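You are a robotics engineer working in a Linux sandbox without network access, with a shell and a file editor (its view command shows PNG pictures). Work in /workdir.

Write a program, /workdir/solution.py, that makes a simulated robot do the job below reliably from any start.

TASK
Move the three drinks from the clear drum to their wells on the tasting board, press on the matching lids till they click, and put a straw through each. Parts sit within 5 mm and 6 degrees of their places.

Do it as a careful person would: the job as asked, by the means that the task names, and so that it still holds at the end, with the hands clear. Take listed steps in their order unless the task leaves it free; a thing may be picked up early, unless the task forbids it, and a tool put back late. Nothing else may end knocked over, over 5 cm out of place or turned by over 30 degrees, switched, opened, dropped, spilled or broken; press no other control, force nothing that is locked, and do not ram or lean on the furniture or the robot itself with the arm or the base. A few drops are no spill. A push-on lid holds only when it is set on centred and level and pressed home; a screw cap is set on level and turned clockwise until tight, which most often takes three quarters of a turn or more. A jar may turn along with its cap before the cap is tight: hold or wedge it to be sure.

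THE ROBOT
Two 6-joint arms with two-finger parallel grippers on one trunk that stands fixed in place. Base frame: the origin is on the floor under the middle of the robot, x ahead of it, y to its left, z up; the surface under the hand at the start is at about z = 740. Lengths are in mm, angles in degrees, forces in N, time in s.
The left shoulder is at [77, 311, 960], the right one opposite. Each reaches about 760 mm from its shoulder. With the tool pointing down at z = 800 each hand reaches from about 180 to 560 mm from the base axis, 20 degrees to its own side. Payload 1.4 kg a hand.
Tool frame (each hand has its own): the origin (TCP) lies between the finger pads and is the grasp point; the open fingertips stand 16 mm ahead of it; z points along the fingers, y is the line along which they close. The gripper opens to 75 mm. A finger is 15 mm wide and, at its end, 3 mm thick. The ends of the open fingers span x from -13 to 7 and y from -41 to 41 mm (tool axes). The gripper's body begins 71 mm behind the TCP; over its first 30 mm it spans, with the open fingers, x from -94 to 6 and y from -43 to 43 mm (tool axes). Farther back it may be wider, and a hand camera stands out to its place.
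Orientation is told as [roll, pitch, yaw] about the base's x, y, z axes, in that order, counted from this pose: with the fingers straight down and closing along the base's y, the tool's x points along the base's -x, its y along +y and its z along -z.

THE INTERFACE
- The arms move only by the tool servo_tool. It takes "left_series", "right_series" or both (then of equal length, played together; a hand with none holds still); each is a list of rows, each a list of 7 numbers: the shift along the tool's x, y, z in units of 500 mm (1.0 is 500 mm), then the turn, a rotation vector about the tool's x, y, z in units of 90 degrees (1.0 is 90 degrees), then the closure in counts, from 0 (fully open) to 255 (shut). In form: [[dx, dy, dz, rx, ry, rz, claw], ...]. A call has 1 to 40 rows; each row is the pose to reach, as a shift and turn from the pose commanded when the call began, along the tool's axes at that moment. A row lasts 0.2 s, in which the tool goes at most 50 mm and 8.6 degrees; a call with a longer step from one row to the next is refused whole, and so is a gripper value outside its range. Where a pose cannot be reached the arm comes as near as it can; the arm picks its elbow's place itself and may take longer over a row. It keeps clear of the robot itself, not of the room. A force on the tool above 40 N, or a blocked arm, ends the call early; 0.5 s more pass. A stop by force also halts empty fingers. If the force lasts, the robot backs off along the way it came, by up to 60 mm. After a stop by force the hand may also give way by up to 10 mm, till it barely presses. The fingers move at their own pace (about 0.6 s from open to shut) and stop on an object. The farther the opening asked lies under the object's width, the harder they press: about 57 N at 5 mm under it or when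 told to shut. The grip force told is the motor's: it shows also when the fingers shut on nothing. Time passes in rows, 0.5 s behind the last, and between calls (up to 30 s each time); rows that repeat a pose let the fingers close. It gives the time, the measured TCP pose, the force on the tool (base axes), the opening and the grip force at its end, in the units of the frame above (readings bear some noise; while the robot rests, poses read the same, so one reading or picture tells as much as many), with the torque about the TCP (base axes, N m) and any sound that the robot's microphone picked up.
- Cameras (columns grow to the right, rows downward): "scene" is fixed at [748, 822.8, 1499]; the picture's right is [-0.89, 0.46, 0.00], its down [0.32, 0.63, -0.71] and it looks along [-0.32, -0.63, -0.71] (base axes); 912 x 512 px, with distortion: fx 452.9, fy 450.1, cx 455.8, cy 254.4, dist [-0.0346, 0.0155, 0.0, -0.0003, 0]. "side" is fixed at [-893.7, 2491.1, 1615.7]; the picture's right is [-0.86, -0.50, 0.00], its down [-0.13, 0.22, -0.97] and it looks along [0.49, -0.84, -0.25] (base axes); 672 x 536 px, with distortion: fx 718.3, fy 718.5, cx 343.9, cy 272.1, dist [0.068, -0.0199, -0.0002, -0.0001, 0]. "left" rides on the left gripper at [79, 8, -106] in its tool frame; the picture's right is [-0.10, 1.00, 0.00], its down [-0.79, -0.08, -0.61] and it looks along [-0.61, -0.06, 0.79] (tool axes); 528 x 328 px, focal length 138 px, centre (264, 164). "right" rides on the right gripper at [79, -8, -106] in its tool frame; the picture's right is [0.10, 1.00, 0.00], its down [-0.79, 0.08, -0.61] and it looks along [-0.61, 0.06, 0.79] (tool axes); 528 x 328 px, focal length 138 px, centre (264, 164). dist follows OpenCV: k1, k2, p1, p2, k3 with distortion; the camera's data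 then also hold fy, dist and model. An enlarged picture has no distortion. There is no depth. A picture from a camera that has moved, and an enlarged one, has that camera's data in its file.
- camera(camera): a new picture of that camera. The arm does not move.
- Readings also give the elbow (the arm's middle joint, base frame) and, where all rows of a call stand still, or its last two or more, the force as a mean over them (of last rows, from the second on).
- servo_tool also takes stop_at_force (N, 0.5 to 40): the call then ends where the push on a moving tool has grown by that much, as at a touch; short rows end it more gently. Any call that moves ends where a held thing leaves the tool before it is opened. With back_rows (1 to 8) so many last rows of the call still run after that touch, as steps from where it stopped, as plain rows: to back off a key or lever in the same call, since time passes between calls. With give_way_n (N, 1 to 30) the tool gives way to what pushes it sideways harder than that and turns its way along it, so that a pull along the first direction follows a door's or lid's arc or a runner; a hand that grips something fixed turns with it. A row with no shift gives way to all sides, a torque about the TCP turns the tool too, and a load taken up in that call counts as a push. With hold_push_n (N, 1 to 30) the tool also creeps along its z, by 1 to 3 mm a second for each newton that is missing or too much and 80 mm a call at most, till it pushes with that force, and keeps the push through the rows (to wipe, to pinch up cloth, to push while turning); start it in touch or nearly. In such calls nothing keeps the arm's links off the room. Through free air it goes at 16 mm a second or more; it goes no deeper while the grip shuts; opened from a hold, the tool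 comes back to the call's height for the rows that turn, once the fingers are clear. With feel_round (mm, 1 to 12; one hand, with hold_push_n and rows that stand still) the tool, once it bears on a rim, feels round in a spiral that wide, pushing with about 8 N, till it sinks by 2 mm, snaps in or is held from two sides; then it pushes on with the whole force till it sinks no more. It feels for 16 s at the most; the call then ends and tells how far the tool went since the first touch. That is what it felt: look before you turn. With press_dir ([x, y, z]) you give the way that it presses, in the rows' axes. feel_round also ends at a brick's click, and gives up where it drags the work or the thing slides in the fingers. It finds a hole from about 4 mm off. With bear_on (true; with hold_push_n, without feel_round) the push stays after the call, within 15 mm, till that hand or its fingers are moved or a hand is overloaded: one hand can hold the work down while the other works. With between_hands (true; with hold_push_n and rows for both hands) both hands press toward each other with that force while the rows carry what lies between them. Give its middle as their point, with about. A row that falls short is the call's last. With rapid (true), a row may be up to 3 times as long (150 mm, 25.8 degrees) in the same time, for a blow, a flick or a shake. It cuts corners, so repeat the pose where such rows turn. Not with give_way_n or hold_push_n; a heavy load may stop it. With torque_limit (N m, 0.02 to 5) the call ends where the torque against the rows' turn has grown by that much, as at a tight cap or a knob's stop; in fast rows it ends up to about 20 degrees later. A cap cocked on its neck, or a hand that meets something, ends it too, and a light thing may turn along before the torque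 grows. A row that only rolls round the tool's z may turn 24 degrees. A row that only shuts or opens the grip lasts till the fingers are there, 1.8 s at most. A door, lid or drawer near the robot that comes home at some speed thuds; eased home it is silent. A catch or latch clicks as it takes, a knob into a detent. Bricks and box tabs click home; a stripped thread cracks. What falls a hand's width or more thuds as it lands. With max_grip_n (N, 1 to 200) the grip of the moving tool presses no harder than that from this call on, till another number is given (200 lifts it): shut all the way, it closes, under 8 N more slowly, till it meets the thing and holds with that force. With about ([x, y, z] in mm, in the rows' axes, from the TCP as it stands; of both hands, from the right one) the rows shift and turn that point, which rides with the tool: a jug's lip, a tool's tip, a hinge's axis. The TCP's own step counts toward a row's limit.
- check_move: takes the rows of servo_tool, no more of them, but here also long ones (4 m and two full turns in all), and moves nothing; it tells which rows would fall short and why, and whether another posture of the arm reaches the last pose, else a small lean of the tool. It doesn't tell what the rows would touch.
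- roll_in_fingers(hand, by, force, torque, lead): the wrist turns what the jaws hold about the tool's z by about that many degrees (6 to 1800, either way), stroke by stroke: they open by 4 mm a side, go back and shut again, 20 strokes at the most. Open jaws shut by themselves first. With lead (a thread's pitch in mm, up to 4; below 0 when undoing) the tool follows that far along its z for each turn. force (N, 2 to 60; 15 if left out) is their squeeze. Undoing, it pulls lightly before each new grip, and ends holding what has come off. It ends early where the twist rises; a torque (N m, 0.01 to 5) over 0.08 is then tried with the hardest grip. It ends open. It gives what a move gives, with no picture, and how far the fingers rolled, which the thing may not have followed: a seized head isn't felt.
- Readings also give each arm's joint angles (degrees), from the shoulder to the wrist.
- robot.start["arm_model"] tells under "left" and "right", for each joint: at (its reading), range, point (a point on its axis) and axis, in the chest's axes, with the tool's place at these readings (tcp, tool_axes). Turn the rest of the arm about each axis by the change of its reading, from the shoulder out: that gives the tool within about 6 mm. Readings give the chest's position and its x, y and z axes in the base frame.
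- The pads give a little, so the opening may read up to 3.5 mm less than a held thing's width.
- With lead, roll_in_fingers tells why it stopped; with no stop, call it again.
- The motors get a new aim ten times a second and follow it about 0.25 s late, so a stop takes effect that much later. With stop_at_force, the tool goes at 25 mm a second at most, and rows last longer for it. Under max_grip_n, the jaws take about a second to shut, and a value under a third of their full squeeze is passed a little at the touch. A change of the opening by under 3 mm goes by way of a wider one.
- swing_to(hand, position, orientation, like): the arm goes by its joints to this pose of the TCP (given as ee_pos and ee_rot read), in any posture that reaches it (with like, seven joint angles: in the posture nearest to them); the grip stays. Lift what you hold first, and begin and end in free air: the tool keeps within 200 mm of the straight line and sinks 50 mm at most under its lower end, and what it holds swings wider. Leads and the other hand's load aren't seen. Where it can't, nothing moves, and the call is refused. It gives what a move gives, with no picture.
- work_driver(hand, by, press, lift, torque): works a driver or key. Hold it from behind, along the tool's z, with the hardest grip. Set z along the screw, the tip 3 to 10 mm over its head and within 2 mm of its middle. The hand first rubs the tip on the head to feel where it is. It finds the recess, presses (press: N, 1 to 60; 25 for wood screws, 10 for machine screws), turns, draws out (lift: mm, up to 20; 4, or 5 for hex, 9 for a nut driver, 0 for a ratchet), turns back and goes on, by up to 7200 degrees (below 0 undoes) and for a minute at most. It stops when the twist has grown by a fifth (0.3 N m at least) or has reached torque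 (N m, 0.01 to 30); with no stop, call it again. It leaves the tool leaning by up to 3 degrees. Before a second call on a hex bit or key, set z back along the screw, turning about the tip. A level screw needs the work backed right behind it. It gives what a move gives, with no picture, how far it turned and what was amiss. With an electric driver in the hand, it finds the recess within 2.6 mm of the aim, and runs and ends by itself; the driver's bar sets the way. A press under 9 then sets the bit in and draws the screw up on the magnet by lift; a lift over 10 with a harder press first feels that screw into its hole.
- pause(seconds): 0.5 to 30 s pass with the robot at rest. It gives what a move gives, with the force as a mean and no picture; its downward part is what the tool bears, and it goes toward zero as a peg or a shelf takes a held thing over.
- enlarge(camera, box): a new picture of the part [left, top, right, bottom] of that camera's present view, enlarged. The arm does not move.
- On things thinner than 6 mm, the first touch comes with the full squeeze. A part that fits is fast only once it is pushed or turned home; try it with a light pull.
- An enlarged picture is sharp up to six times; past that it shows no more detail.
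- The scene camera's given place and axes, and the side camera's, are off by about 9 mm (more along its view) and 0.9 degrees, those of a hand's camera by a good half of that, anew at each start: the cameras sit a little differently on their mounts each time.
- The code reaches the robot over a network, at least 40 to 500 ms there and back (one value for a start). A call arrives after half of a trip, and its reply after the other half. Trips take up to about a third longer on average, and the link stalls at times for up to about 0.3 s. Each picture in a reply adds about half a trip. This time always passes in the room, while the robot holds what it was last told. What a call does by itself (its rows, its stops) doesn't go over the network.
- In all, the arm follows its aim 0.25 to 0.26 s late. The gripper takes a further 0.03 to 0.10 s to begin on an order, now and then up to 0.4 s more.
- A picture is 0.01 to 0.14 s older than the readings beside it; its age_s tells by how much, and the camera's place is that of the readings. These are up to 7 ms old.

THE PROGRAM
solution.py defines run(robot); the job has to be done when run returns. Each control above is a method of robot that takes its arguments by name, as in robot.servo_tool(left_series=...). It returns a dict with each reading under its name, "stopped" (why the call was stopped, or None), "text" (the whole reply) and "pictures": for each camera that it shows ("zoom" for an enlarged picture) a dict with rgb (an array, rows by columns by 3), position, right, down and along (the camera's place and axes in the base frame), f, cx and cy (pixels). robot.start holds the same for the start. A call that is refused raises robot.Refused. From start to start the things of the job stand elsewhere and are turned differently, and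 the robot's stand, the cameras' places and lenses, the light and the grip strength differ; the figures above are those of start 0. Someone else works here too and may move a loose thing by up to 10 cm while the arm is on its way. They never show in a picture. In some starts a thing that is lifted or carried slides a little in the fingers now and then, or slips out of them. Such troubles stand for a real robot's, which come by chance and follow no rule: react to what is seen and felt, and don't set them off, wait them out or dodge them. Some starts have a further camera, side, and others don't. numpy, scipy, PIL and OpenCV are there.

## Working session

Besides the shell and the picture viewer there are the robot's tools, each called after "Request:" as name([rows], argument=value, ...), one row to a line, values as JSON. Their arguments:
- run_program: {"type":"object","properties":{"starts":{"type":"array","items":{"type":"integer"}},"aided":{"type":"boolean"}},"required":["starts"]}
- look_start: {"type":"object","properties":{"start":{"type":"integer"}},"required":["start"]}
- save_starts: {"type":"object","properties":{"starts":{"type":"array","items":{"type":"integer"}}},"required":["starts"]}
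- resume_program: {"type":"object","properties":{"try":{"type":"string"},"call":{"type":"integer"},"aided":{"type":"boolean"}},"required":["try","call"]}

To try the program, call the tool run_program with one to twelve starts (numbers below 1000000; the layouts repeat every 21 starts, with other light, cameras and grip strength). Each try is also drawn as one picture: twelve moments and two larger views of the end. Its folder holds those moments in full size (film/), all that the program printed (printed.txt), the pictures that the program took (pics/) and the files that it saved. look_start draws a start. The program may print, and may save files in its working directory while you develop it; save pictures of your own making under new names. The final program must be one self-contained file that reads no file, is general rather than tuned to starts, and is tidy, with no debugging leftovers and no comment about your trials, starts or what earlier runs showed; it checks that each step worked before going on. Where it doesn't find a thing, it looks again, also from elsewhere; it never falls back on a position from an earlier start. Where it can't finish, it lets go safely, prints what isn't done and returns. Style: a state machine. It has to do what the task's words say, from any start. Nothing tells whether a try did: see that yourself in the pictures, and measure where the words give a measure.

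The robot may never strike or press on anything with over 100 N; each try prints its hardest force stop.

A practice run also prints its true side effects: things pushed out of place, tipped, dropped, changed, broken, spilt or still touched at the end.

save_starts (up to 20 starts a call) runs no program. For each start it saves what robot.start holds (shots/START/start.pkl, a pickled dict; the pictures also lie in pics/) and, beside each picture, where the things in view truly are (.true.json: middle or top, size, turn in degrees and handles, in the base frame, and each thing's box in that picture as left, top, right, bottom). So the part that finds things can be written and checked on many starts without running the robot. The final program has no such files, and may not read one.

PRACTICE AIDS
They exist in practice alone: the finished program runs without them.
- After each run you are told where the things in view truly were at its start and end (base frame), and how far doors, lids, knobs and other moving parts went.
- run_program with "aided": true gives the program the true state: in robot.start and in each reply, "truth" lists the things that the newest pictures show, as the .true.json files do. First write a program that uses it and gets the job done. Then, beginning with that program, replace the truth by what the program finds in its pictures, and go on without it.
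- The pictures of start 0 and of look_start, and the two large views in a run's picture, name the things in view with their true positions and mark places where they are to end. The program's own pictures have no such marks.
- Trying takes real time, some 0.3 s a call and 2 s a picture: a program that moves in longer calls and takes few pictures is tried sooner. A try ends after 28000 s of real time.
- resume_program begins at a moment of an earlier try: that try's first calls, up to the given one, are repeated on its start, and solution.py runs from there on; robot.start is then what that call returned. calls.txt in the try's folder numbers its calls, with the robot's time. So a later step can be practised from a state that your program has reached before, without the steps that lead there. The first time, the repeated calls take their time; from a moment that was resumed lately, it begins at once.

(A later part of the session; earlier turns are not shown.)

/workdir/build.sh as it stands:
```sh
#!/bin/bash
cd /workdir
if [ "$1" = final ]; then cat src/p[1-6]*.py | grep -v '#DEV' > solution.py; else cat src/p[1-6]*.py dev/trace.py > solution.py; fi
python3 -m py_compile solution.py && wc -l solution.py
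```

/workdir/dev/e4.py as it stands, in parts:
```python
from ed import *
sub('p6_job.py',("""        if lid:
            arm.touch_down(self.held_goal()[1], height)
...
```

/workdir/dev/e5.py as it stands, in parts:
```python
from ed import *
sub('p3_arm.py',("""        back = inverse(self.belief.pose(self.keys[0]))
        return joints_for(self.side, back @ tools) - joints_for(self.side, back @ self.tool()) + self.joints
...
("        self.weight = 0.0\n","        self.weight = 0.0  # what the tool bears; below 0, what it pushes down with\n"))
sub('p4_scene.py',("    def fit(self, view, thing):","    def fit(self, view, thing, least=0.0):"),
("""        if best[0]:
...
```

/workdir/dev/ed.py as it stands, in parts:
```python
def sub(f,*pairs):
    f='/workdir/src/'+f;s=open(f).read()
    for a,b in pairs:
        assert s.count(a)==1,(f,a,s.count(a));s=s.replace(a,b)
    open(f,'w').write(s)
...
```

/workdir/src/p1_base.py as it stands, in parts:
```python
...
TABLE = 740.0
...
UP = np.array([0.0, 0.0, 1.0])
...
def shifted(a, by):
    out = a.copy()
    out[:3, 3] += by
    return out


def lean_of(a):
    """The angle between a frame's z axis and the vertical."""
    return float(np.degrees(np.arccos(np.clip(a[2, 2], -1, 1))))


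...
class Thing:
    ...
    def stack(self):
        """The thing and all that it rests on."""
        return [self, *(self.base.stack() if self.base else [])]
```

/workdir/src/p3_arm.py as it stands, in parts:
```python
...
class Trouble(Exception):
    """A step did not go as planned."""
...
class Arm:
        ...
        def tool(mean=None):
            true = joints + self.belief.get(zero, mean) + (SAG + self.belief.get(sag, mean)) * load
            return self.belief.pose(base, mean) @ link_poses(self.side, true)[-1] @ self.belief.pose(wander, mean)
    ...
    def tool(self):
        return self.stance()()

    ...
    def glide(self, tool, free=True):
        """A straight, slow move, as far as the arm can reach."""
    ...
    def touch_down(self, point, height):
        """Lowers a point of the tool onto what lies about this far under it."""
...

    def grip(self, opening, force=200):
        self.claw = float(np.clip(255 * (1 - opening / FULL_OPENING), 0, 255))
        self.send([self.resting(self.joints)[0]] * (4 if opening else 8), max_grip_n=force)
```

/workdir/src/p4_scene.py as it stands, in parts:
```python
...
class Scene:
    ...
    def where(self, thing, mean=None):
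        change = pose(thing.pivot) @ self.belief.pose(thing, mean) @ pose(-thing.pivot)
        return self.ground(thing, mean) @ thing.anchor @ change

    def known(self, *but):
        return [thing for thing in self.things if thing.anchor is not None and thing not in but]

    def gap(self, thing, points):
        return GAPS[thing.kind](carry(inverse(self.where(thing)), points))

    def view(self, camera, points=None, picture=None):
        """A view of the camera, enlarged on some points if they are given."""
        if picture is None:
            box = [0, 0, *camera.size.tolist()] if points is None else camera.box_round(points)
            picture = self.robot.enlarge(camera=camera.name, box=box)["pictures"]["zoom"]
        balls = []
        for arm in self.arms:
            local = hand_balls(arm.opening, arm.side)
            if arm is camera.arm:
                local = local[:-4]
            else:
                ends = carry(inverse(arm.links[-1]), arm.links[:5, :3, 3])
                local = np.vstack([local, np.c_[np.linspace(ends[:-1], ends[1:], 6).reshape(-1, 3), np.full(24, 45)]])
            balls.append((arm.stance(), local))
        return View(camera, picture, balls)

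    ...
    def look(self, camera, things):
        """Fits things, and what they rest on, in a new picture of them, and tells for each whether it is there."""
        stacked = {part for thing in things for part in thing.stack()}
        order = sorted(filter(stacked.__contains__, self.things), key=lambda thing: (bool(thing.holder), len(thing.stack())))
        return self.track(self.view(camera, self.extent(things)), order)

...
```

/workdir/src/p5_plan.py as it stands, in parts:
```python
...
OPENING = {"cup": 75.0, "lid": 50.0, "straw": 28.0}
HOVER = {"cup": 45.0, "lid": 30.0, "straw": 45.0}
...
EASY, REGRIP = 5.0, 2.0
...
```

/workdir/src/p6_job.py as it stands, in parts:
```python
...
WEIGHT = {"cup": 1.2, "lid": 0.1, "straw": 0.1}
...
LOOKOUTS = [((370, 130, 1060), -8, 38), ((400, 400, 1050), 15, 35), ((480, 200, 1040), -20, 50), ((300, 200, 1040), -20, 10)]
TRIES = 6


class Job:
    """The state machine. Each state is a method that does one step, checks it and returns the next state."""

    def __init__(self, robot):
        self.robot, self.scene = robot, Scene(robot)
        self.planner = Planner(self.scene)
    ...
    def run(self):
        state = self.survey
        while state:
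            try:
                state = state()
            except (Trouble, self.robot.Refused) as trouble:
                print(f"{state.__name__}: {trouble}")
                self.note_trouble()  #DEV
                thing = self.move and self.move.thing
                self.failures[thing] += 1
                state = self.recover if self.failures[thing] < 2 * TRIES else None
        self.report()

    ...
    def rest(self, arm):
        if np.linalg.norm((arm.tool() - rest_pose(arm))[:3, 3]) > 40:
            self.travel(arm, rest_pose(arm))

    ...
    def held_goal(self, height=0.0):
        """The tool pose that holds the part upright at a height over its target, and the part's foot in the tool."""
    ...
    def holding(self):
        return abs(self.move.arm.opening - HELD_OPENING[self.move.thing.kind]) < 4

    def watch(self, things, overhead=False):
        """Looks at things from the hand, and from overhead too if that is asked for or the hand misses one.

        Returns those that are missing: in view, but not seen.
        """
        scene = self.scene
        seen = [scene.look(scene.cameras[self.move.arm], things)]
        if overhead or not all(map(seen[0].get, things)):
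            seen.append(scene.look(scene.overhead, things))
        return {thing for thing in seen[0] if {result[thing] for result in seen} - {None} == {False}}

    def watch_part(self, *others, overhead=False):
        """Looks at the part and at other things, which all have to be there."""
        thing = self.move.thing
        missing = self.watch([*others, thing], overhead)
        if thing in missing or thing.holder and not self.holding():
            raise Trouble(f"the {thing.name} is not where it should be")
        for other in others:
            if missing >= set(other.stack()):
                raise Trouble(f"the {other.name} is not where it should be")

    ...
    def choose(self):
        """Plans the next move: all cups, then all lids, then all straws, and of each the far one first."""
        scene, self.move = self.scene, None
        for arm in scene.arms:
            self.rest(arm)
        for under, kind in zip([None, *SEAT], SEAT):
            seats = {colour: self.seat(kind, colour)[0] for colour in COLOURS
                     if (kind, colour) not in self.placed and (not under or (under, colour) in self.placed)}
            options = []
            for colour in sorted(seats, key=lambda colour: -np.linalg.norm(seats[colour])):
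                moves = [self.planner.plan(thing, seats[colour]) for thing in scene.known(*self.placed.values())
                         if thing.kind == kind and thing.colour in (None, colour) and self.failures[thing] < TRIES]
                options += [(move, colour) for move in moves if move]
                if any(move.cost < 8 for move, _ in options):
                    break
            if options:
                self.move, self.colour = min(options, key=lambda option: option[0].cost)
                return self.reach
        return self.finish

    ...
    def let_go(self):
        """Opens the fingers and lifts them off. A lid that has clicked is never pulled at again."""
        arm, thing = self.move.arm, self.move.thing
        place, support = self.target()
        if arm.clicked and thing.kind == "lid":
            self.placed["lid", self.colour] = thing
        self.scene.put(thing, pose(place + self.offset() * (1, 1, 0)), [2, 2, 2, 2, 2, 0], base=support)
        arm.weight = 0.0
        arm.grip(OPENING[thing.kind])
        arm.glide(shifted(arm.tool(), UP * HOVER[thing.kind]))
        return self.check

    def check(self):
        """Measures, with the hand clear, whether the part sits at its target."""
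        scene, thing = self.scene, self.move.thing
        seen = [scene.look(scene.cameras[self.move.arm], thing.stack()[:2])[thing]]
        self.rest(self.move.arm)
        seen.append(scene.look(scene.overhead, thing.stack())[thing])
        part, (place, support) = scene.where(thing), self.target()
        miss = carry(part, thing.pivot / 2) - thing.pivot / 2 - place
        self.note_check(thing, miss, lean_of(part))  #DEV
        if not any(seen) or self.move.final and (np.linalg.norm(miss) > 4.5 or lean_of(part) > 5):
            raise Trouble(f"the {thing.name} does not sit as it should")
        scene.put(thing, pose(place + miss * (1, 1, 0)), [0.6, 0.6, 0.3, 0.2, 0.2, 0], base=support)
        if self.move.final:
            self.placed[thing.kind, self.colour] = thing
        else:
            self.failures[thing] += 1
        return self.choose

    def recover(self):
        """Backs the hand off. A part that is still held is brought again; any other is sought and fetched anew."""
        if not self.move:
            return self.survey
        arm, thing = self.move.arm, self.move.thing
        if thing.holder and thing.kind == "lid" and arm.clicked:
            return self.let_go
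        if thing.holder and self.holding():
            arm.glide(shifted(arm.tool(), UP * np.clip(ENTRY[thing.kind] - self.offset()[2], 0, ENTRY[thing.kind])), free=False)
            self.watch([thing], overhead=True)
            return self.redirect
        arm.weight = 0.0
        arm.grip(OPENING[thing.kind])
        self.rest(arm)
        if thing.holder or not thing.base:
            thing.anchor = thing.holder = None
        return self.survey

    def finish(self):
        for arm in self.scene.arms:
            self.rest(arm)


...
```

```bash
cd /workdir && cat src/p5_plan.py dev/trace.py dev/ed.py; cat dev/e6.py | head -50
```

```text
# ---------------------------------------------------------------- planning

TILTS, SWINGS = np.arange(-12, 73, 6.0), np.arange(-104, 105, 13.0)
# For each loose part: how wide the fingers open for it, how far over its grip the empty hand
# waits, and how far the part rises to be clear of its place.
OPENING = {"cup": 75.0, "lid": 50.0, "straw": 28.0}
HOVER = {"cup": 45.0, "lid": 30.0, "straw": 45.0}
LIFT = {"cup": 45.0, "lid": 30.0, "straw": 60.0}
ENTRY = {"cup": 45.0, "lid": 25.0, "straw": 115.0}

# What brings a pose on the way within reach: first a little more tilt, then a pull toward the shoulder.
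LEANS = np.array([pose(turn=(0, -1.5 * min(k, 7), 0)) for k in range(40)])
PULLS = 4.0 * np.maximum(np.arange(40) - 7, 0)

# A move's cost grows with awkward postures and narrow gaps. Under EASY no better move is sought.
EASY, REGRIP = 5.0, 2.0

Move = collections.namedtuple("Move", "cost arm thing target tilt pick_yaw place_yaw final")


def grip_point(thing, tilt):
    """The point of the tool that grips. Fingers that lie nearly level take a cup near their tips, to reach farther."""
    return GRIP_POINT[thing.kind] + UP * 14 * ramp(tilt, 54, 72) * (thing.kind == "cup")


def grip_pose(thing, place, yaw, tilt, height=0.0):
    return tool_pose(place + thing.pivot + UP * height, yaw, tilt, grip_point(thing, tilt))


def rest_pose(arm):
    return tool_pose((240, 290 * arm.side, 1050), 0, 22)


def load_balls(thing, tilt):
    """Balls that fill a part, in the frame of the tool that holds it upright."""
    points, radius = {"cup": (np.vstack([circles((9, 12), (12, 35), (14, 58), (16, 78), count=6)]), 15),
                      "lid": (circles((25, 4), count=10), 8),
                      "straw": (grid([0], [0], range(0, 130, 12)), 6)}[thing.kind]
    return np.c_[carry(inverse(grip_pose(thing, np.zeros(3), 0, tilt)), points), np.full(len(points), radius)]


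class Planner:
    """Chooses the arm, the grip and the way for a move, clear of everything on and round the table."""

    def __init__(self, scene):
        self.scene = scene

    def gaps(self, arm, tools, balls, ignored=()):
        """For each obstacle, its least distance from the balls at each tool pose."""
        scene = self.scene
        centres = np.einsum("...ij,bj->...bi", tools[..., :3, :3], balls[:, :3]) + tools[..., None, :3, 3]
        radii = balls[:, 3] + 0.02 * np.linalg.norm(balls[:, :3], axis=1)
        gaps = [centres[..., 2] - TABLE, trunk_gap(centres)]
        for thing in scene.known(*ignored):
            if not thing.holder and scene.gap(thing, tools[..., :3, 3]).min() < 260:
                gaps.append(scene.gap(thing, centres) - {"leaflet": 6, "drum": 3}.get(thing.kind, 0))
        if scene.block.anchor is not None:
            gaps.append((WALLS - carry(inverse(scene.where(scene.block)), centres)[..., :2]).min(-1))
        for other in scene.arms:
            if other is not arm:
                local = carry(inverse(rest_pose(other)), centres)
                gaps.append(corner_gap(abs(local[..., 0] + 12) - 130, abs(local[..., 1]) - 75, local[..., 2] - 16))
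        return (np.array(gaps) - radii).min(-1)

    def grips(self, arm, thing, place, rise, tilts=TILTS, careful=True):
        """The yaws to try for holding a thing at a place, and the cost of each at each tilt."""
        outward = place - LINKS[0] * (1, arm.side, 1)
        yaws = np.degrees(np.arctan2(outward[1], outward[0])) + (SWINGS if careful else np.zeros(1))
        tools = np.array([[grip_pose(thing, place, yaw, tilt) for yaw in yaws] for tilt in tilts])
        column = np.array([pose(UP * height) @ tools for height in np.linspace(0, rise + 8, 4)])
        joints = arm.solve(column)
        room, stretch = joint_room(joints).min(0), ramp(joints[..., 2].min(0), 62, 28)
        cost = 0.025 * abs(tilts - 24)[:, None] + ((yaws - yaws.mean()) / 55) ** 2 + 2 * ramp(room, 14, 0) ** 2 + 3 * stretch ** 2
        cost[room < 0] = np.inf
        able = np.isfinite(cost)
        if careful and able.any():
            ignored = [thing, self.scene.cups[thing.colour]] if thing.kind == "lid" and place[2] > TABLE + 50 else [thing]
            gaps = self.gaps(arm, column[:, able], hand_balls(OPENING[thing.kind], arm.side), ignored).min(1)
            cost[able] += np.where(gaps.min(0) > 0, 5 * (ramp(gaps, 20, 0) ** 3).sum(0), np.inf)
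        return yaws, cost

    def route(self, arm, start, goal, opening, thing=None, tilt=0.0, need=10):
        """Tool poses, one for a row, that lead up, across and down to the goal; None if there is no way."""
        balls = np.vstack([hand_balls(opening, arm.side), *([load_balls(thing, tilt)] if thing else [])])
        shift, turn = goal[:3, 3] - start[:3, 3], turn_of(inverse(start) @ goal)
        shoulder = LINKS[0] * (1, arm.side, 1)
        best = need, None
        for height in np.arange(min(start[2, 3], goal[2, 3]), 1090, 20):
            rises = [max(height - end[2, 3], 0) for end in (start, goal)]
            up, down = ([shifted(end, UP * z) for z in np.linspace(0, rise, 1 + int(np.ceil(rise / 18)))]
                        for end, rise in zip((start, goal), rises))
            for bow in (0, 70, 140):
                count = 3 + int(max((np.linalg.norm(shift) + bow) / 26, np.linalg.norm(turn) / 4.5))
                shares = np.linspace(0, 1, count)[1:-1]
                shares -= 0.08 * np.sin(2 * np.pi * shares)
                across = [shifted(up[-1] @ pose(turn=k * turn), k * (down[-1] - up[-1])[:3, 3]) for k in shares]
                tools = np.array(up + across + down[::-1])
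                inward = (shoulder - tools[:, :3, 3]) * (1, 1, 0)
                pulls = PULLS[:, None] + np.pad(bow * np.sin(np.pi * shares), (len(up), len(down)))
                options = tools @ LEANS[:, None]
                options[..., :3, 3] += pulls[..., None] * inward / np.linalg.norm(inward, axis=1)[:, None]
                able = joint_room(arm.solve(options)) > -1
                able[0, 0] = True
                if not able.any(0).all() or not able[0, -1]:
                    continue
                tools = options[able.argmax(0), np.arange(len(tools))]
                gaps = self.gaps(arm, tools, balls, [thing]).min(0)
                away = [np.linalg.norm((tools - end)[:, :2, 3], axis=1) for end in (start, goal)]
                excused = (gaps > gaps[0] - 3 + 0.3 * away[0]) | (gaps > gaps[-1] - 3 + 0.3 * away[1])
                excused |= (gaps > 3) & (np.minimum(*away) < 1)
                least = gaps[~excused].min(initial=99)
                if least > 22:
                    return tools[1:]
                if least > best[0]:
                    best = least, tools[1:]
        return best[1]

    def blocked_end(self, move, source):
        """The end of a move, 0 for the pick and 1 for the place, that the arm cannot get to, or None."""
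        arm, thing, kind = move.arm, move.thing, move.thing.kind
        grips = grip_pose(thing, source, move.pick_yaw, move.tilt), grip_pose(thing, move.target, move.place_yaw, move.tilt)
        ways = [self.route(arm, rest_pose(arm), shifted(grip, UP * HOVER[kind]), OPENING[kind]) for grip in grips]
        across = self.route(arm, shifted(grips[0], UP * LIFT[kind]), shifted(grips[1], UP * ENTRY[kind]), OPENING[kind], thing, move.tilt)
        if any(way is None for way in (*ways, across)):
            return int(ways[1] is None)
        ways = [[*way[np.linspace(0, len(way) - 1, 11, dtype=int)]] for way in (*ways, across)]
        ends = [[shifted(grip, (-6, 0, -8)), grip] for grip in grips]
        tools = np.array(ways[0] + ends[0] + ways[2] + ends[1] + ways[1][::-1])
        reached = arm.reached(tools)
        return None if reached == len(tools) else int(reached > len(tools) / 2)

    def direct(self, thing, source, target, final):
        """The best move that takes a thing from one place to another in one grip."""
        arms = self.scene.arms
        picks, pick_cost = map(np.array, zip(*(self.grips(arm, thing, source, LIFT[thing.kind]) for arm in arms)))
        places, place_cost = map(np.array, zip(*(self.grips(arm, thing, target, ENTRY[thing.kind]) for arm in arms)))
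        for _ in range(30):
            cost = pick_cost[..., None] + place_cost[..., None, :]
            side, tilt, *swings = np.unravel_index(cost.argmin(), cost.shape)
            if not np.isfinite(cost.min()):
                break
            move = Move(cost.min(), arms[side], thing, target, TILTS[tilt], picks[side, swings[0]], places[side, swings[1]], final)
            end = self.blocked_end(move, source)
            if end is None:
                return move
            (pick_cost, place_cost)[end][side, tilt, swings[end]] = np.inf
        return None

    def free_places(self, thing):
        """Places where a thing may be set down for a while, with the room that each has round it."""
        scene = self.scene
        if thing.kind == "straw":
            places = np.reshape(scene.free_holes(thing), (-1, 3))
            return places, np.full(len(places), np.inf)
        places = carry(scene.where(scene.block), grid(np.arange(-780, 250, 25), np.arange(-140, 200, 25), [0]))
        room = np.min([scene.gap(other, places + height * UP) for other in scene.known(thing) for height in (4, 80)], axis=0)
        return places[room > 45], room[room > 45]

    def plan(self, thing, target):
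        """The next move of a thing toward its target: straight there, or to a place where it can be gripped anew."""
        source = self.scene.where(thing)[:3, 3]
        best = self.direct(thing, source, target, True)
        if best and best.cost < EASY:
            return best

        def ease(place):
            return np.array([self.grips(arm, thing, place, ENTRY[thing.kind], careful=False)[1] for arm in self.scene.arms])
        ends = ease(source), ease(target)
        places, room = self.free_places(thing)
        costs = np.array([sum((end + middle).min() for end in ends) for middle in map(ease, places)]) + 4 * ramp(room, 90, 45)
        costs[np.linalg.norm(places - source, axis=1) < 30] = np.inf
        for _ in range(8):
            if not np.isfinite(costs).any():
                break
            place = places[costs.argmin()]
            costs[np.linalg.norm(places - place, axis=1) < 40] = np.inf
            first = self.direct(thing, source, place, False)
            second = first and self.direct(thing, place, target, True)
            if second and (best is None or first.cost + second.cost + REGRIP < best.cost):
                best = first._replace(cost=first.cost + second.cost + REGRIP)
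        return best

    def onward(self, move, target=None):
        """The move for a thing that is in the hand already: to a target if it can be, or else to a free place."""
        arm, thing = move.arm, move.thing
        places, room = self.free_places(thing)
        order = np.argsort(np.linalg.norm(places - arm.tool()[:3, 3], axis=1) - 3 * np.minimum(room, 90))
        for place in [target] * (target is not None) + list(places[order[:60]]):
            yaws, cost = self.grips(arm, thing, place, ENTRY[thing.kind], np.array([move.tilt]))
            goal = grip_pose(thing, place, yaws[cost.argmin()], move.tilt, ENTRY[thing.kind])
            if np.isfinite(cost.min()) and self.route(arm, arm.tool(), goal, arm.opening, thing, move.tilt, 4) is not None:
                return move._replace(target=place, place_yaw=yaws[cost.argmin()], final=place is target)
        raise Trouble(f"there is no place to set the {thing.name} down")


# ---- development tracing
import pickle as _pickle, time as _time, traceback as _tb
def run(robot):
    np.set_printoptions(precision=1,suppress=True,linewidth=220)
    out=open('trace.txt','w');N=[0];last={'truth':None,'t':0};notes=[];REC=[]
    def log(*a): print(*a,file=out,flush=True)
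    class Rec:
        start=robot.start;Refused=robot.Refused
        def __getattr__(s,k):
            def f(**kw):
                r=getattr(robot,k)(**kw);N[0]+=1;last['t']=r.get('t',last['t'])
                if k=='enlarge': last['truth']=r.get('truth')
                q=dict(r)
                if r.get('pictures'): q['pictures']={c:dict(p,rgb=cv2.imencode('.png',p['rgb'])[1]) for c,p in r['pictures'].items()}
                REC.append((k,kw,q))
                if k=='servo_tool':
                    extra=[l for l in r['text'].split('\n') if not l.startswith(('t:','left','right','chest','truth'))]
                    if extra: log('   TEXT',N[0],' / '.join(extra)[:400])
                return r
            return f
    job=Job(Rec());S=job.scene
    def true_of(t):
        T=last['truth'] or [];w=S.where(t)
        c=[x for x in T if x['name'].replace('taster ','').replace('tasting ','').replace('black steel ','')==t.name]
        if not c: return None
        m=carry(w,UP*{'cup':43,'lid':10,'straw':70,'board':15}[t.kind]);x=min(c,key=lambda x:np.linalg.norm(x['centre']-m))
        return f"err{m-x['centre']} tilt {lean_of(w):.1f}/{x.get('tilt')}"
    FITS={}
    def note(s,v,t,o,E,inl,sc,sh,su):
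        notes.append((t,sc,sh,su,len(E)));FITS.setdefault(v.n,[]).append((t.name,E,inl,sc,sh,su,o.spots()))
    Scene.note=note
    _vi=View.__init__
    def vi(s,*a): _vi(s,*a);s.n=N[0]
    View.__init__=vi
    Scene.note_peak=lambda s,t,p,turn,v:log('   peak',t.name,p,turn,round(float(v),1))
    Scene.note_slid=lambda s,t,a,b:b>a+0.05 and log(f'   SLID? {N[0]} {t.name} {a:.2f} -> {b:.2f}')
    Scene.note_seen=lambda s,t,seen:log('     seen',seen)
    def chk(s,t,d,l): log('CHECK',t.name,d,round(l,1))
    Job.note_check=chk
    def trb(s):
        if s.move and s.move.thing.anchor is not None:
            S.view(S.overhead,S.extent([s.move.thing])+circles((100,-50),count=4)[:,None]);S.view(S.cameras[s.move.arm]);log('   trouble pics',N[0]-1,N[0])
    Job.note_trouble=trb
    def wrap_(cls,name,after=None,before=None):
        f=getattr(cls,name)
        def g(s,*a,**k):
            if before: before(s,*a,**k)
            r=f(s,*a,**k)
            if after: after(s,r,*a,**k)
            return r
        g.__name__=name;setattr(cls,name,g)
    def tracked(s,r,v,things):
        n={x[0]:x for x in notes[::-1]};notes.clear();wide=len(things)>4 or S.block in things and S.board in things
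        log(f'  {N[0]} look {v.camera.name}:',' | '.join(f"{t.name} {r[t]}"+(' %.2f %.2f %.0f n%d'%n[t][1:] if t in n else '')+('' if wide else ' '+(true_of(t) or '')) for t in things if not wide or r[t] is False),f'({list(r.values()).count(True)} ok)' if wide else '')
    wrap_(Scene,'track',tracked,lambda *a:notes.clear())
    def rel(a):
        m=job.move
        if not m or m.arm is not a or m.thing.anchor is None: return ''
        if m.thing.holder: return f'part-target {job.offset()} lean {lean_of(S.where(m.thing)):.1f}'
        return f'grip-part {carry(a.tool(),grip_point(m.thing,m.tilt))-carry(S.where(m.thing),m.thing.pivot)}'
    for nm in('poise','lower','reset_aim','glide','press','grip'):
        wrap_(Arm,nm,lambda a,r,*x,nm=nm,**k:log(f'  {N[0]} {nm}',x[0] if nm in('press','grip') else r if nm=='poise' else '',rel(a),'w',a.opening))
    wrap_(Job,'travel',lambda j,r,a,*x,**k:log(f'  {N[0]} travel',a.name,a.tool()[:3,3],rel(a),'w',a.opening))
    for nm in list(vars(Job))[list(vars(Job)).index('survey'):]:
        if callable(getattr(Job,nm)) and not nm.startswith(('_','note')):
            wrap_(Job,nm,None,lambda j,nm=nm:log(f"{nm.upper()} call {N[0]} t {last['t']}",f'{j.move.thing.name}->{j.colour} {j.move.arm.name} tilt {j.move.tilt} yaws {j.move.pick_yaw:.0f} {j.move.place_yaw:.0f} cost {j.move.cost:.1f} final {j.move.final}' if nm=='reach' else ''))
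    import builtins
    def pr(*a,**k):
        builtins.print(*a,**k)
        if 'file' not in k: builtins.print('PRINT',*a,file=out,flush=True)
    globals()['print']=pr
    try: job.run()
    finally: _pickle.dump((robot.start,REC),open('rec.pkl','wb'));_pickle.dump(FITS,open('fits.pkl','wb'))
def sub(f,*pairs):
    f='/workdir/src/'+f;s=open(f).read()
    for a,b in pairs:
        assert s.count(a)==1,(f,a,s.count(a));s=s.replace(a,b)
    open(f,'w').write(s)
def cut(f,a,b,new):
    f='/workdir/src/'+f;s=open(f).read();i=s.index(a);j=s.index(b,i+1) if b else len(s)
    open(f,'w').write(s[:i]+new+s[j:])
def run(robot):
    A={n:Arm(robot,n) for n in('left','right')};L=A['left'];K=Kin(robot.start,'left')
    pickle.dump({k:v for k,v in robot.start.items()},open('start.pkl','wb'))
    def goq(q,tag):
        p,R,_=K.fk(q);L.go(p,R,hold=1);LOG[-1]['tag']=tag;return K.ik(L.p,L.R,q)
    for k,(x,yaw,tilt) in enumerate([(400,0,0),(420,0,8),(480,40,25),(640,0,50)]):
        L.go([x,420,950],attitude(yaw+15,tilt))
        q0=K.ik(L.cp,L.cR,L.q[JI]);s=np.array([1,-1,1,-1,1,1])
        goq(q0+2*s,('a',k));a=q0+4*s-goq(q0+4*s,('a',k));goq(q0,('a',k));q=goq(q0-2*s,('s',k));b=q0-2*s-q
        for f in [.15,.3,.4,.5,.6,.7,.85,.7,.6,.5,.4,.3,.15]: goq(q+b+(a-b)*f,('s',k))
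    dump()
```

```bash
cd /workdir/dev && cat > h1.py <<'EOF'
from ed import *
sub('p6_job.py',
("state = self.recover if self.failures[thing] < 2 * TRIES else None",
 "left = 2 * TRIES - self.failures[thing]\n                state = self.recover if left > 0 else self.give_up if left > -TRIES else None"),
("if any(move.cost < 8 for move, _ in options):","if any(move.cost < EASY for move, _ in options):"),
("if missing >= set(other.stack()):","if missing >= set(other.stack()[:2]):"),
('''        arm.weight = 0.0
        arm.grip(OPENING[thing.kind])
        arm.glide(shifted(arm.tool(), UP * HOVER[thing.kind]))
''','''        arm.release(OPENING[thing.kind])
        arm.glide(shifted(arm.tool(), UP * HOVER[thing.kind]))
'''),
('''        seen = [scene.look(scene.cameras[self.move.arm], thing.stack()[:2])[thing]]
        self.rest(self.move.arm)
        seen.append(scene.look(scene.overhead, thing.stack())[thing])
''','''        seen = [scene.look(scene.cameras[self.move.arm], thing.stack()[:2])]
        self.rest(self.move.arm)
        seen.append(scene.look(scene.overhead, thing.stack()))
'''),
('''        if not any(seen) or self.move.final and (np.linalg.norm(miss) > 4.5 or lean_of(part) > 5):
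''','''        if not any(result[thing] for result in seen) or missing_in(seen) & set(thing.stack()[:2]):
            raise Trouble(f"the {thing.name} is not where it should be")
        if self.move.final and (np.linalg.norm(miss) > 4.5 or lean_of(part) > 5):
'''),
("        return {thing for thing in seen[0] if {result[thing] for result in seen} - {None} == {False}}","        return missing_in(seen)"),
('''TRIES = 6

''','''TRIES = 6


def missing_in(seen):
    """The things that were in view in some of these looks, but found in none."""
    return {thing for thing in seen[0] if {result[thing] for result in seen} - {None} == {False}}

'''),
('''        Returns those that are missing: in view, but not seen.
''','''        Returns those that are missing.
'''),
('''        if thing.holder and self.holding():
            arm.glide(''','''        if thing.holder and self.holding():
            arm.weight = WEIGHT[thing.kind]
            arm.glide('''),
('''        arm.weight = 0.0
        arm.grip(OPENING[thing.kind])
        self.rest(arm)
''','''        arm.release(OPENING[thing.kind])
        self.rest(arm)
'''),
('''    def finish(self):
        for arm in self.scene.arms:
            self.rest(arm)
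''','''    def give_up(self):
        """Sets a part that is still held down where it is, and lifts the open hand off."""
        if self.move and self.move.thing.holder:
            arm, thing = self.move.arm, self.move.thing
            arm.touch_down(self.held_goal()[1], self.scene.drop(thing))
            arm.release(OPENING[thing.kind])
            thing.anchor = thing.holder = None
            arm.glide(shifted(arm.tool(), UP * HOVER[thing.kind]))
        return self.finish

    def finish(self):
        """Takes the hands clear and looks whether all that was placed is still there."""
        scene, self.move = self.scene, None
        for arm in scene.arms:
            self.rest(arm)
        if self.placed:
            cameras = scene.overhead, *scene.cameras.values()
            missing = missing_in([scene.look(camera, self.placed.values()) for camera in cameras])
            self.placed = {seat: thing for seat, thing in self.placed.items() if thing not in missing}
'''))
sub('p3_arm.py',
('''    def grip(self, opening, force=200):
''','''    def release(self, opening):
        """Opens the fingers without lifting them: a push stays till they are open."""
        self.weight = min(self.weight, 0.0)
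        self.grip(opening)
        self.weight = 0.0

    def grip(self, opening, force=200):
'''))
sub('p4_scene.py',
('''    def view(self, camera, points=None, picture=None):
''','''    def drop(self, thing):
        """How far a held thing hangs over the table, or over what stands there."""
        foot = self.where(thing)[:3, 3]
        depths = np.arange(0, max(foot[2] - TABLE, 1))
        gaps = np.min([self.gap(other, foot - depths[:, None] * UP) for other in self.known(thing)], axis=0)
        return depths[gaps < 0].min(initial=depths[-1])

    def view(self, camera, points=None, picture=None):
'''))
EOF
python3 h1.py && cd .. && ./build.sh && cat dev/s2.py
```

```text
1647 solution.py
import glob
exec(''.join(open(f).read() for f in sorted(glob.glob('/workdir/src/p[1-4]*.py')))+open('/workdir/dev/hooks.py').read())
sys.path.insert(0,'/workdir/dev');import u
OUT=[]
Scene.note_peak=lambda s,t,p,turn,v:OUT.append(f'{v:.1f}')
Scene.note_seen=lambda s,t,seen:OUT.append(''.join({True:'+',False:'-',None:'.'}[x] for x in seen))
for s in map(int,sys.argv[1:]):
    st,LOG=pickle.load(open(f'/workdir/runs/012_start{s}/log.pkl','rb'))
    class R:
        start=st
        def __getattr__(s,k): return lambda **kw:LOG.pop(0)[2]
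    S=Scene(R());V=[S.view(c,picture=st['pictures'][c.name]) for c in S.cameras.values()];cal=[]
    def go(a):
        while LOG and LOG[0][0]=='servo_tool' and a.name+'_series' in LOG[0][1]: a.read(LOG.pop(0)[2])
    for a in S.arms: go(a);V.append(S.view(S.cameras[a]));cal.append(S.calibrate(a));cal.append(np.round(NOTES[-1][4:7],2).tolist())
    V.insert(0,S.view(S.overhead,grid((150,850),(-550,650),(740,900))))
    for a in S.arms: go(a);V.append(S.view(S.cameras[a]));cal.append(S.calibrate(a));cal.append(np.round(NOTES[-1][4:7],2).tolist());go(a)
    print(s,cal,[S.belief.get(c)[:3] for c in S.cameras.values()]);T={t['name'].replace('taster ','').replace('tasting ',''):t for t in u.truth(s)};rep=[]
    for t in S.things[:-3]:
        OUT.clear();ok=S.discover(t,V);rep.append((t,ok,' '.join(OUT)))
    print('   ',' | '.join(f"{t.name} {o} "+('LOST' if not ok else str(S.where(t)[:3,3]-(np.r_[T[t.name]['centre'][:2],T[t.name]['foot_top_z'][0]] if t.name in T else 0))) for t,ok,o in rep))
stack([draw(v,1.5 if v.camera.arm else .87) for v in V[:1]+V[2:]],2)
```

```bash
cd /workdir/dev && cat > h2.py <<'EOF'
from ed import *
sub('p6_job.py',
('''            arm.glide(shifted(arm.tool(), UP * HOVER[thing.kind]))
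        return self.finish
''','''            arm.glide(shifted(arm.tool(), UP * HOVER[thing.kind]))
        return self.choose if self.move else self.finish
'''))
EOF
python3 h2.py && cd .. && ./build.sh && cat dev/rp.py | head -40
```

```text
1647 solution.py
"""replay RUN call,call,... : replays a run with its own solution and draws the views of those calls"""
import sys,pickle,os
d='/workdir/runs/'+sys.argv[1];want=[int(x) for x in sys.argv[2].split(',')]
exec(open(d+'/solution.py').read().split('# ---- development tracing')[0]+open('/workdir/dev/hooks.py').read())
st,REC=pickle.load(open(d+'/rec.pkl','rb'));N=[0];VIEWS={}
class Done(BaseException):pass
class R:
    start=st
    class Refused(Exception):pass
    def __getattr__(s,k):
        def f(**kw):
            if N[0]>=min(max(want),len(REC)):raise Done
            k0,kw0,r=REC[N[0]];N[0]+=1;assert k0==k,(N,k,k0);r=dict(r)
            if r.get('pictures'):r['pictures']={c:dict(p,rgb=cv2.imdecode(p['rgb'],1)) for c,p in r['pictures'].items()}
            return r
        return f
for c in(Scene,Job,Planner,Arm):
    for n in('note_peak','note_seen','note_check','note_any'):setattr(c,n,lambda *a:None)
def trb(s):
    if s.move and s.move.thing.anchor is not None: s.scene.view(s.scene.overhead);s.scene.view(s.scene.cameras[s.move.arm])
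Job.note_trouble=trb
_v=Scene.view
def view(s,*a,**k):
    v=_v(s,*a,**k);VIEWS[N[0]]=v;return v
Scene.view=view
job=Job(R())
try:job.run()
except Done:pass
k=float(sys.argv[3]) if len(sys.argv)>3 else 640
ims=[]
for n in want:
    im=draw(VIEWS[n],k/VIEWS[n].size[0]);cv2.putText(im,str(n),(5,20),0,.7,(255,255,0),2);ims.append(im)
stack(ims,min(len(ims),int(1400//k)))
```

Request:
run_program(starts=[123456,66], aided=true)

```text
start 123456: the program ran to its end; ended at 682 s after 535 calls; force stops 0; side effects: none; picture: runs/028_start123456/film.png
truly, at the start (base frame, mm): tasting board middle [523.0, 62.0, 755.0], turned -118.0 degrees; cola taster cup middle [358.0, 220.0, 783.0], turned -60.0 degrees; black steel straw middle [480.0, -135.0, 816.0], turned -90.0 degrees; orange taster cup middle [455.0, 391.0, 797.0], turned -110.0 degrees; black steel straw middle [480.0, -180.0, 816.0], turned -90.0 degrees; lime taster cup middle [574.0, 273.0, 783.0], turned 99.0 degrees; black steel straw middle [480.0, -225.0, 816.0], turned -90.0 degrees; red taster lid middle [566.0, -229.0, 750.0], turned -10.0 degrees; orange taster lid middle [310.0, -26.0, 750.0], turned -127.0 degrees; green taster lid middle [373.0, -146.0, 750.0], turned 126.0 degrees
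truly, at the end (base frame, mm): tasting board middle [523.0, 62.0, 755.0], turned -118.0 degrees; cola taster cup middle [570.0, 132.0, 791.0], turned -63.0 degrees; black steel straw middle [571.0, 131.0, 822.0], turned -62.0 degrees; orange taster cup middle [531.0, 60.0, 791.0], turned -150.0 degrees; black steel straw middle [491.0, -16.0, 822.0], turned -72.0 degrees; lime taster cup middle [491.0, -17.0, 791.0], turned 79.0 degrees; black steel straw middle [531.0, 59.0, 822.0], turned -63.0 degrees; red taster lid middle [570.0, 132.0, 839.0], turned 38.0 degrees; orange taster lid middle [531.0, 60.0, 839.0], turned -101.0 degrees; green taster lid middle [491.0, -17.0, 839.0], turned 133.0 degrees
Done: three drinks in their wells, with lids and straws.

start 66: the program ran to its end; ended at 546 s after 407 calls; force stops 0; side effects: none; picture: runs/028_start66/film.png
truly, at the start (base frame, mm): tasting board middle [576.0, -283.0, 755.0], turned 42.0 degrees; cola taster cup middle [761.0, 95.0, 797.0], turned 123.0 degrees; black steel straw middle [385.0, -364.0, 816.0], turned -135.0 degrees; orange taster cup middle [537.0, 37.0, 783.0], turned 12.0 degrees; black steel straw middle [354.0, -396.0, 816.0], turned -135.0 degrees; lime taster cup middle [491.0, -47.0, 783.0], turned 125.0 degrees; black steel straw middle [322.0, -428.0, 816.0], turned -135.0 degrees; red taster lid middle [274.0, -379.0, 750.0], turned -108.0 degrees; orange taster lid middle [382.0, -285.0, 750.0], turned 135.0 degrees; green taster lid middle [229.0, -493.0, 750.0], turned -71.0 degrees
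truly, at the end (base frame, mm): tasting board middle [576.0, -283.0, 755.0], turned 42.0 degrees; cola taster cup middle [505.0, -334.0, 791.0], turned 69.0 degrees; black steel straw middle [632.0, -218.0, 822.0], turned -116.0 degrees; orange taster cup middle [568.0, -276.0, 791.0], turned -20.0 degrees; black steel straw middle [354.0, -396.0, 816.0], turned -135.0 degrees; lime taster cup middle [631.0, -219.0, 791.0], turned 102.0 degrees; black steel straw middle [568.0, -275.0, 822.0], turned -106.0 degrees; red taster lid middle [505.0, -334.0, 839.0], turned -27.0 degrees; orange taster lid middle [568.0, -276.0, 839.0], turned 173.0 degrees; green taster lid middle [631.0, -219.0, 839.0], turned 26.0 degrees
Not done: the cola drink's straw.
```

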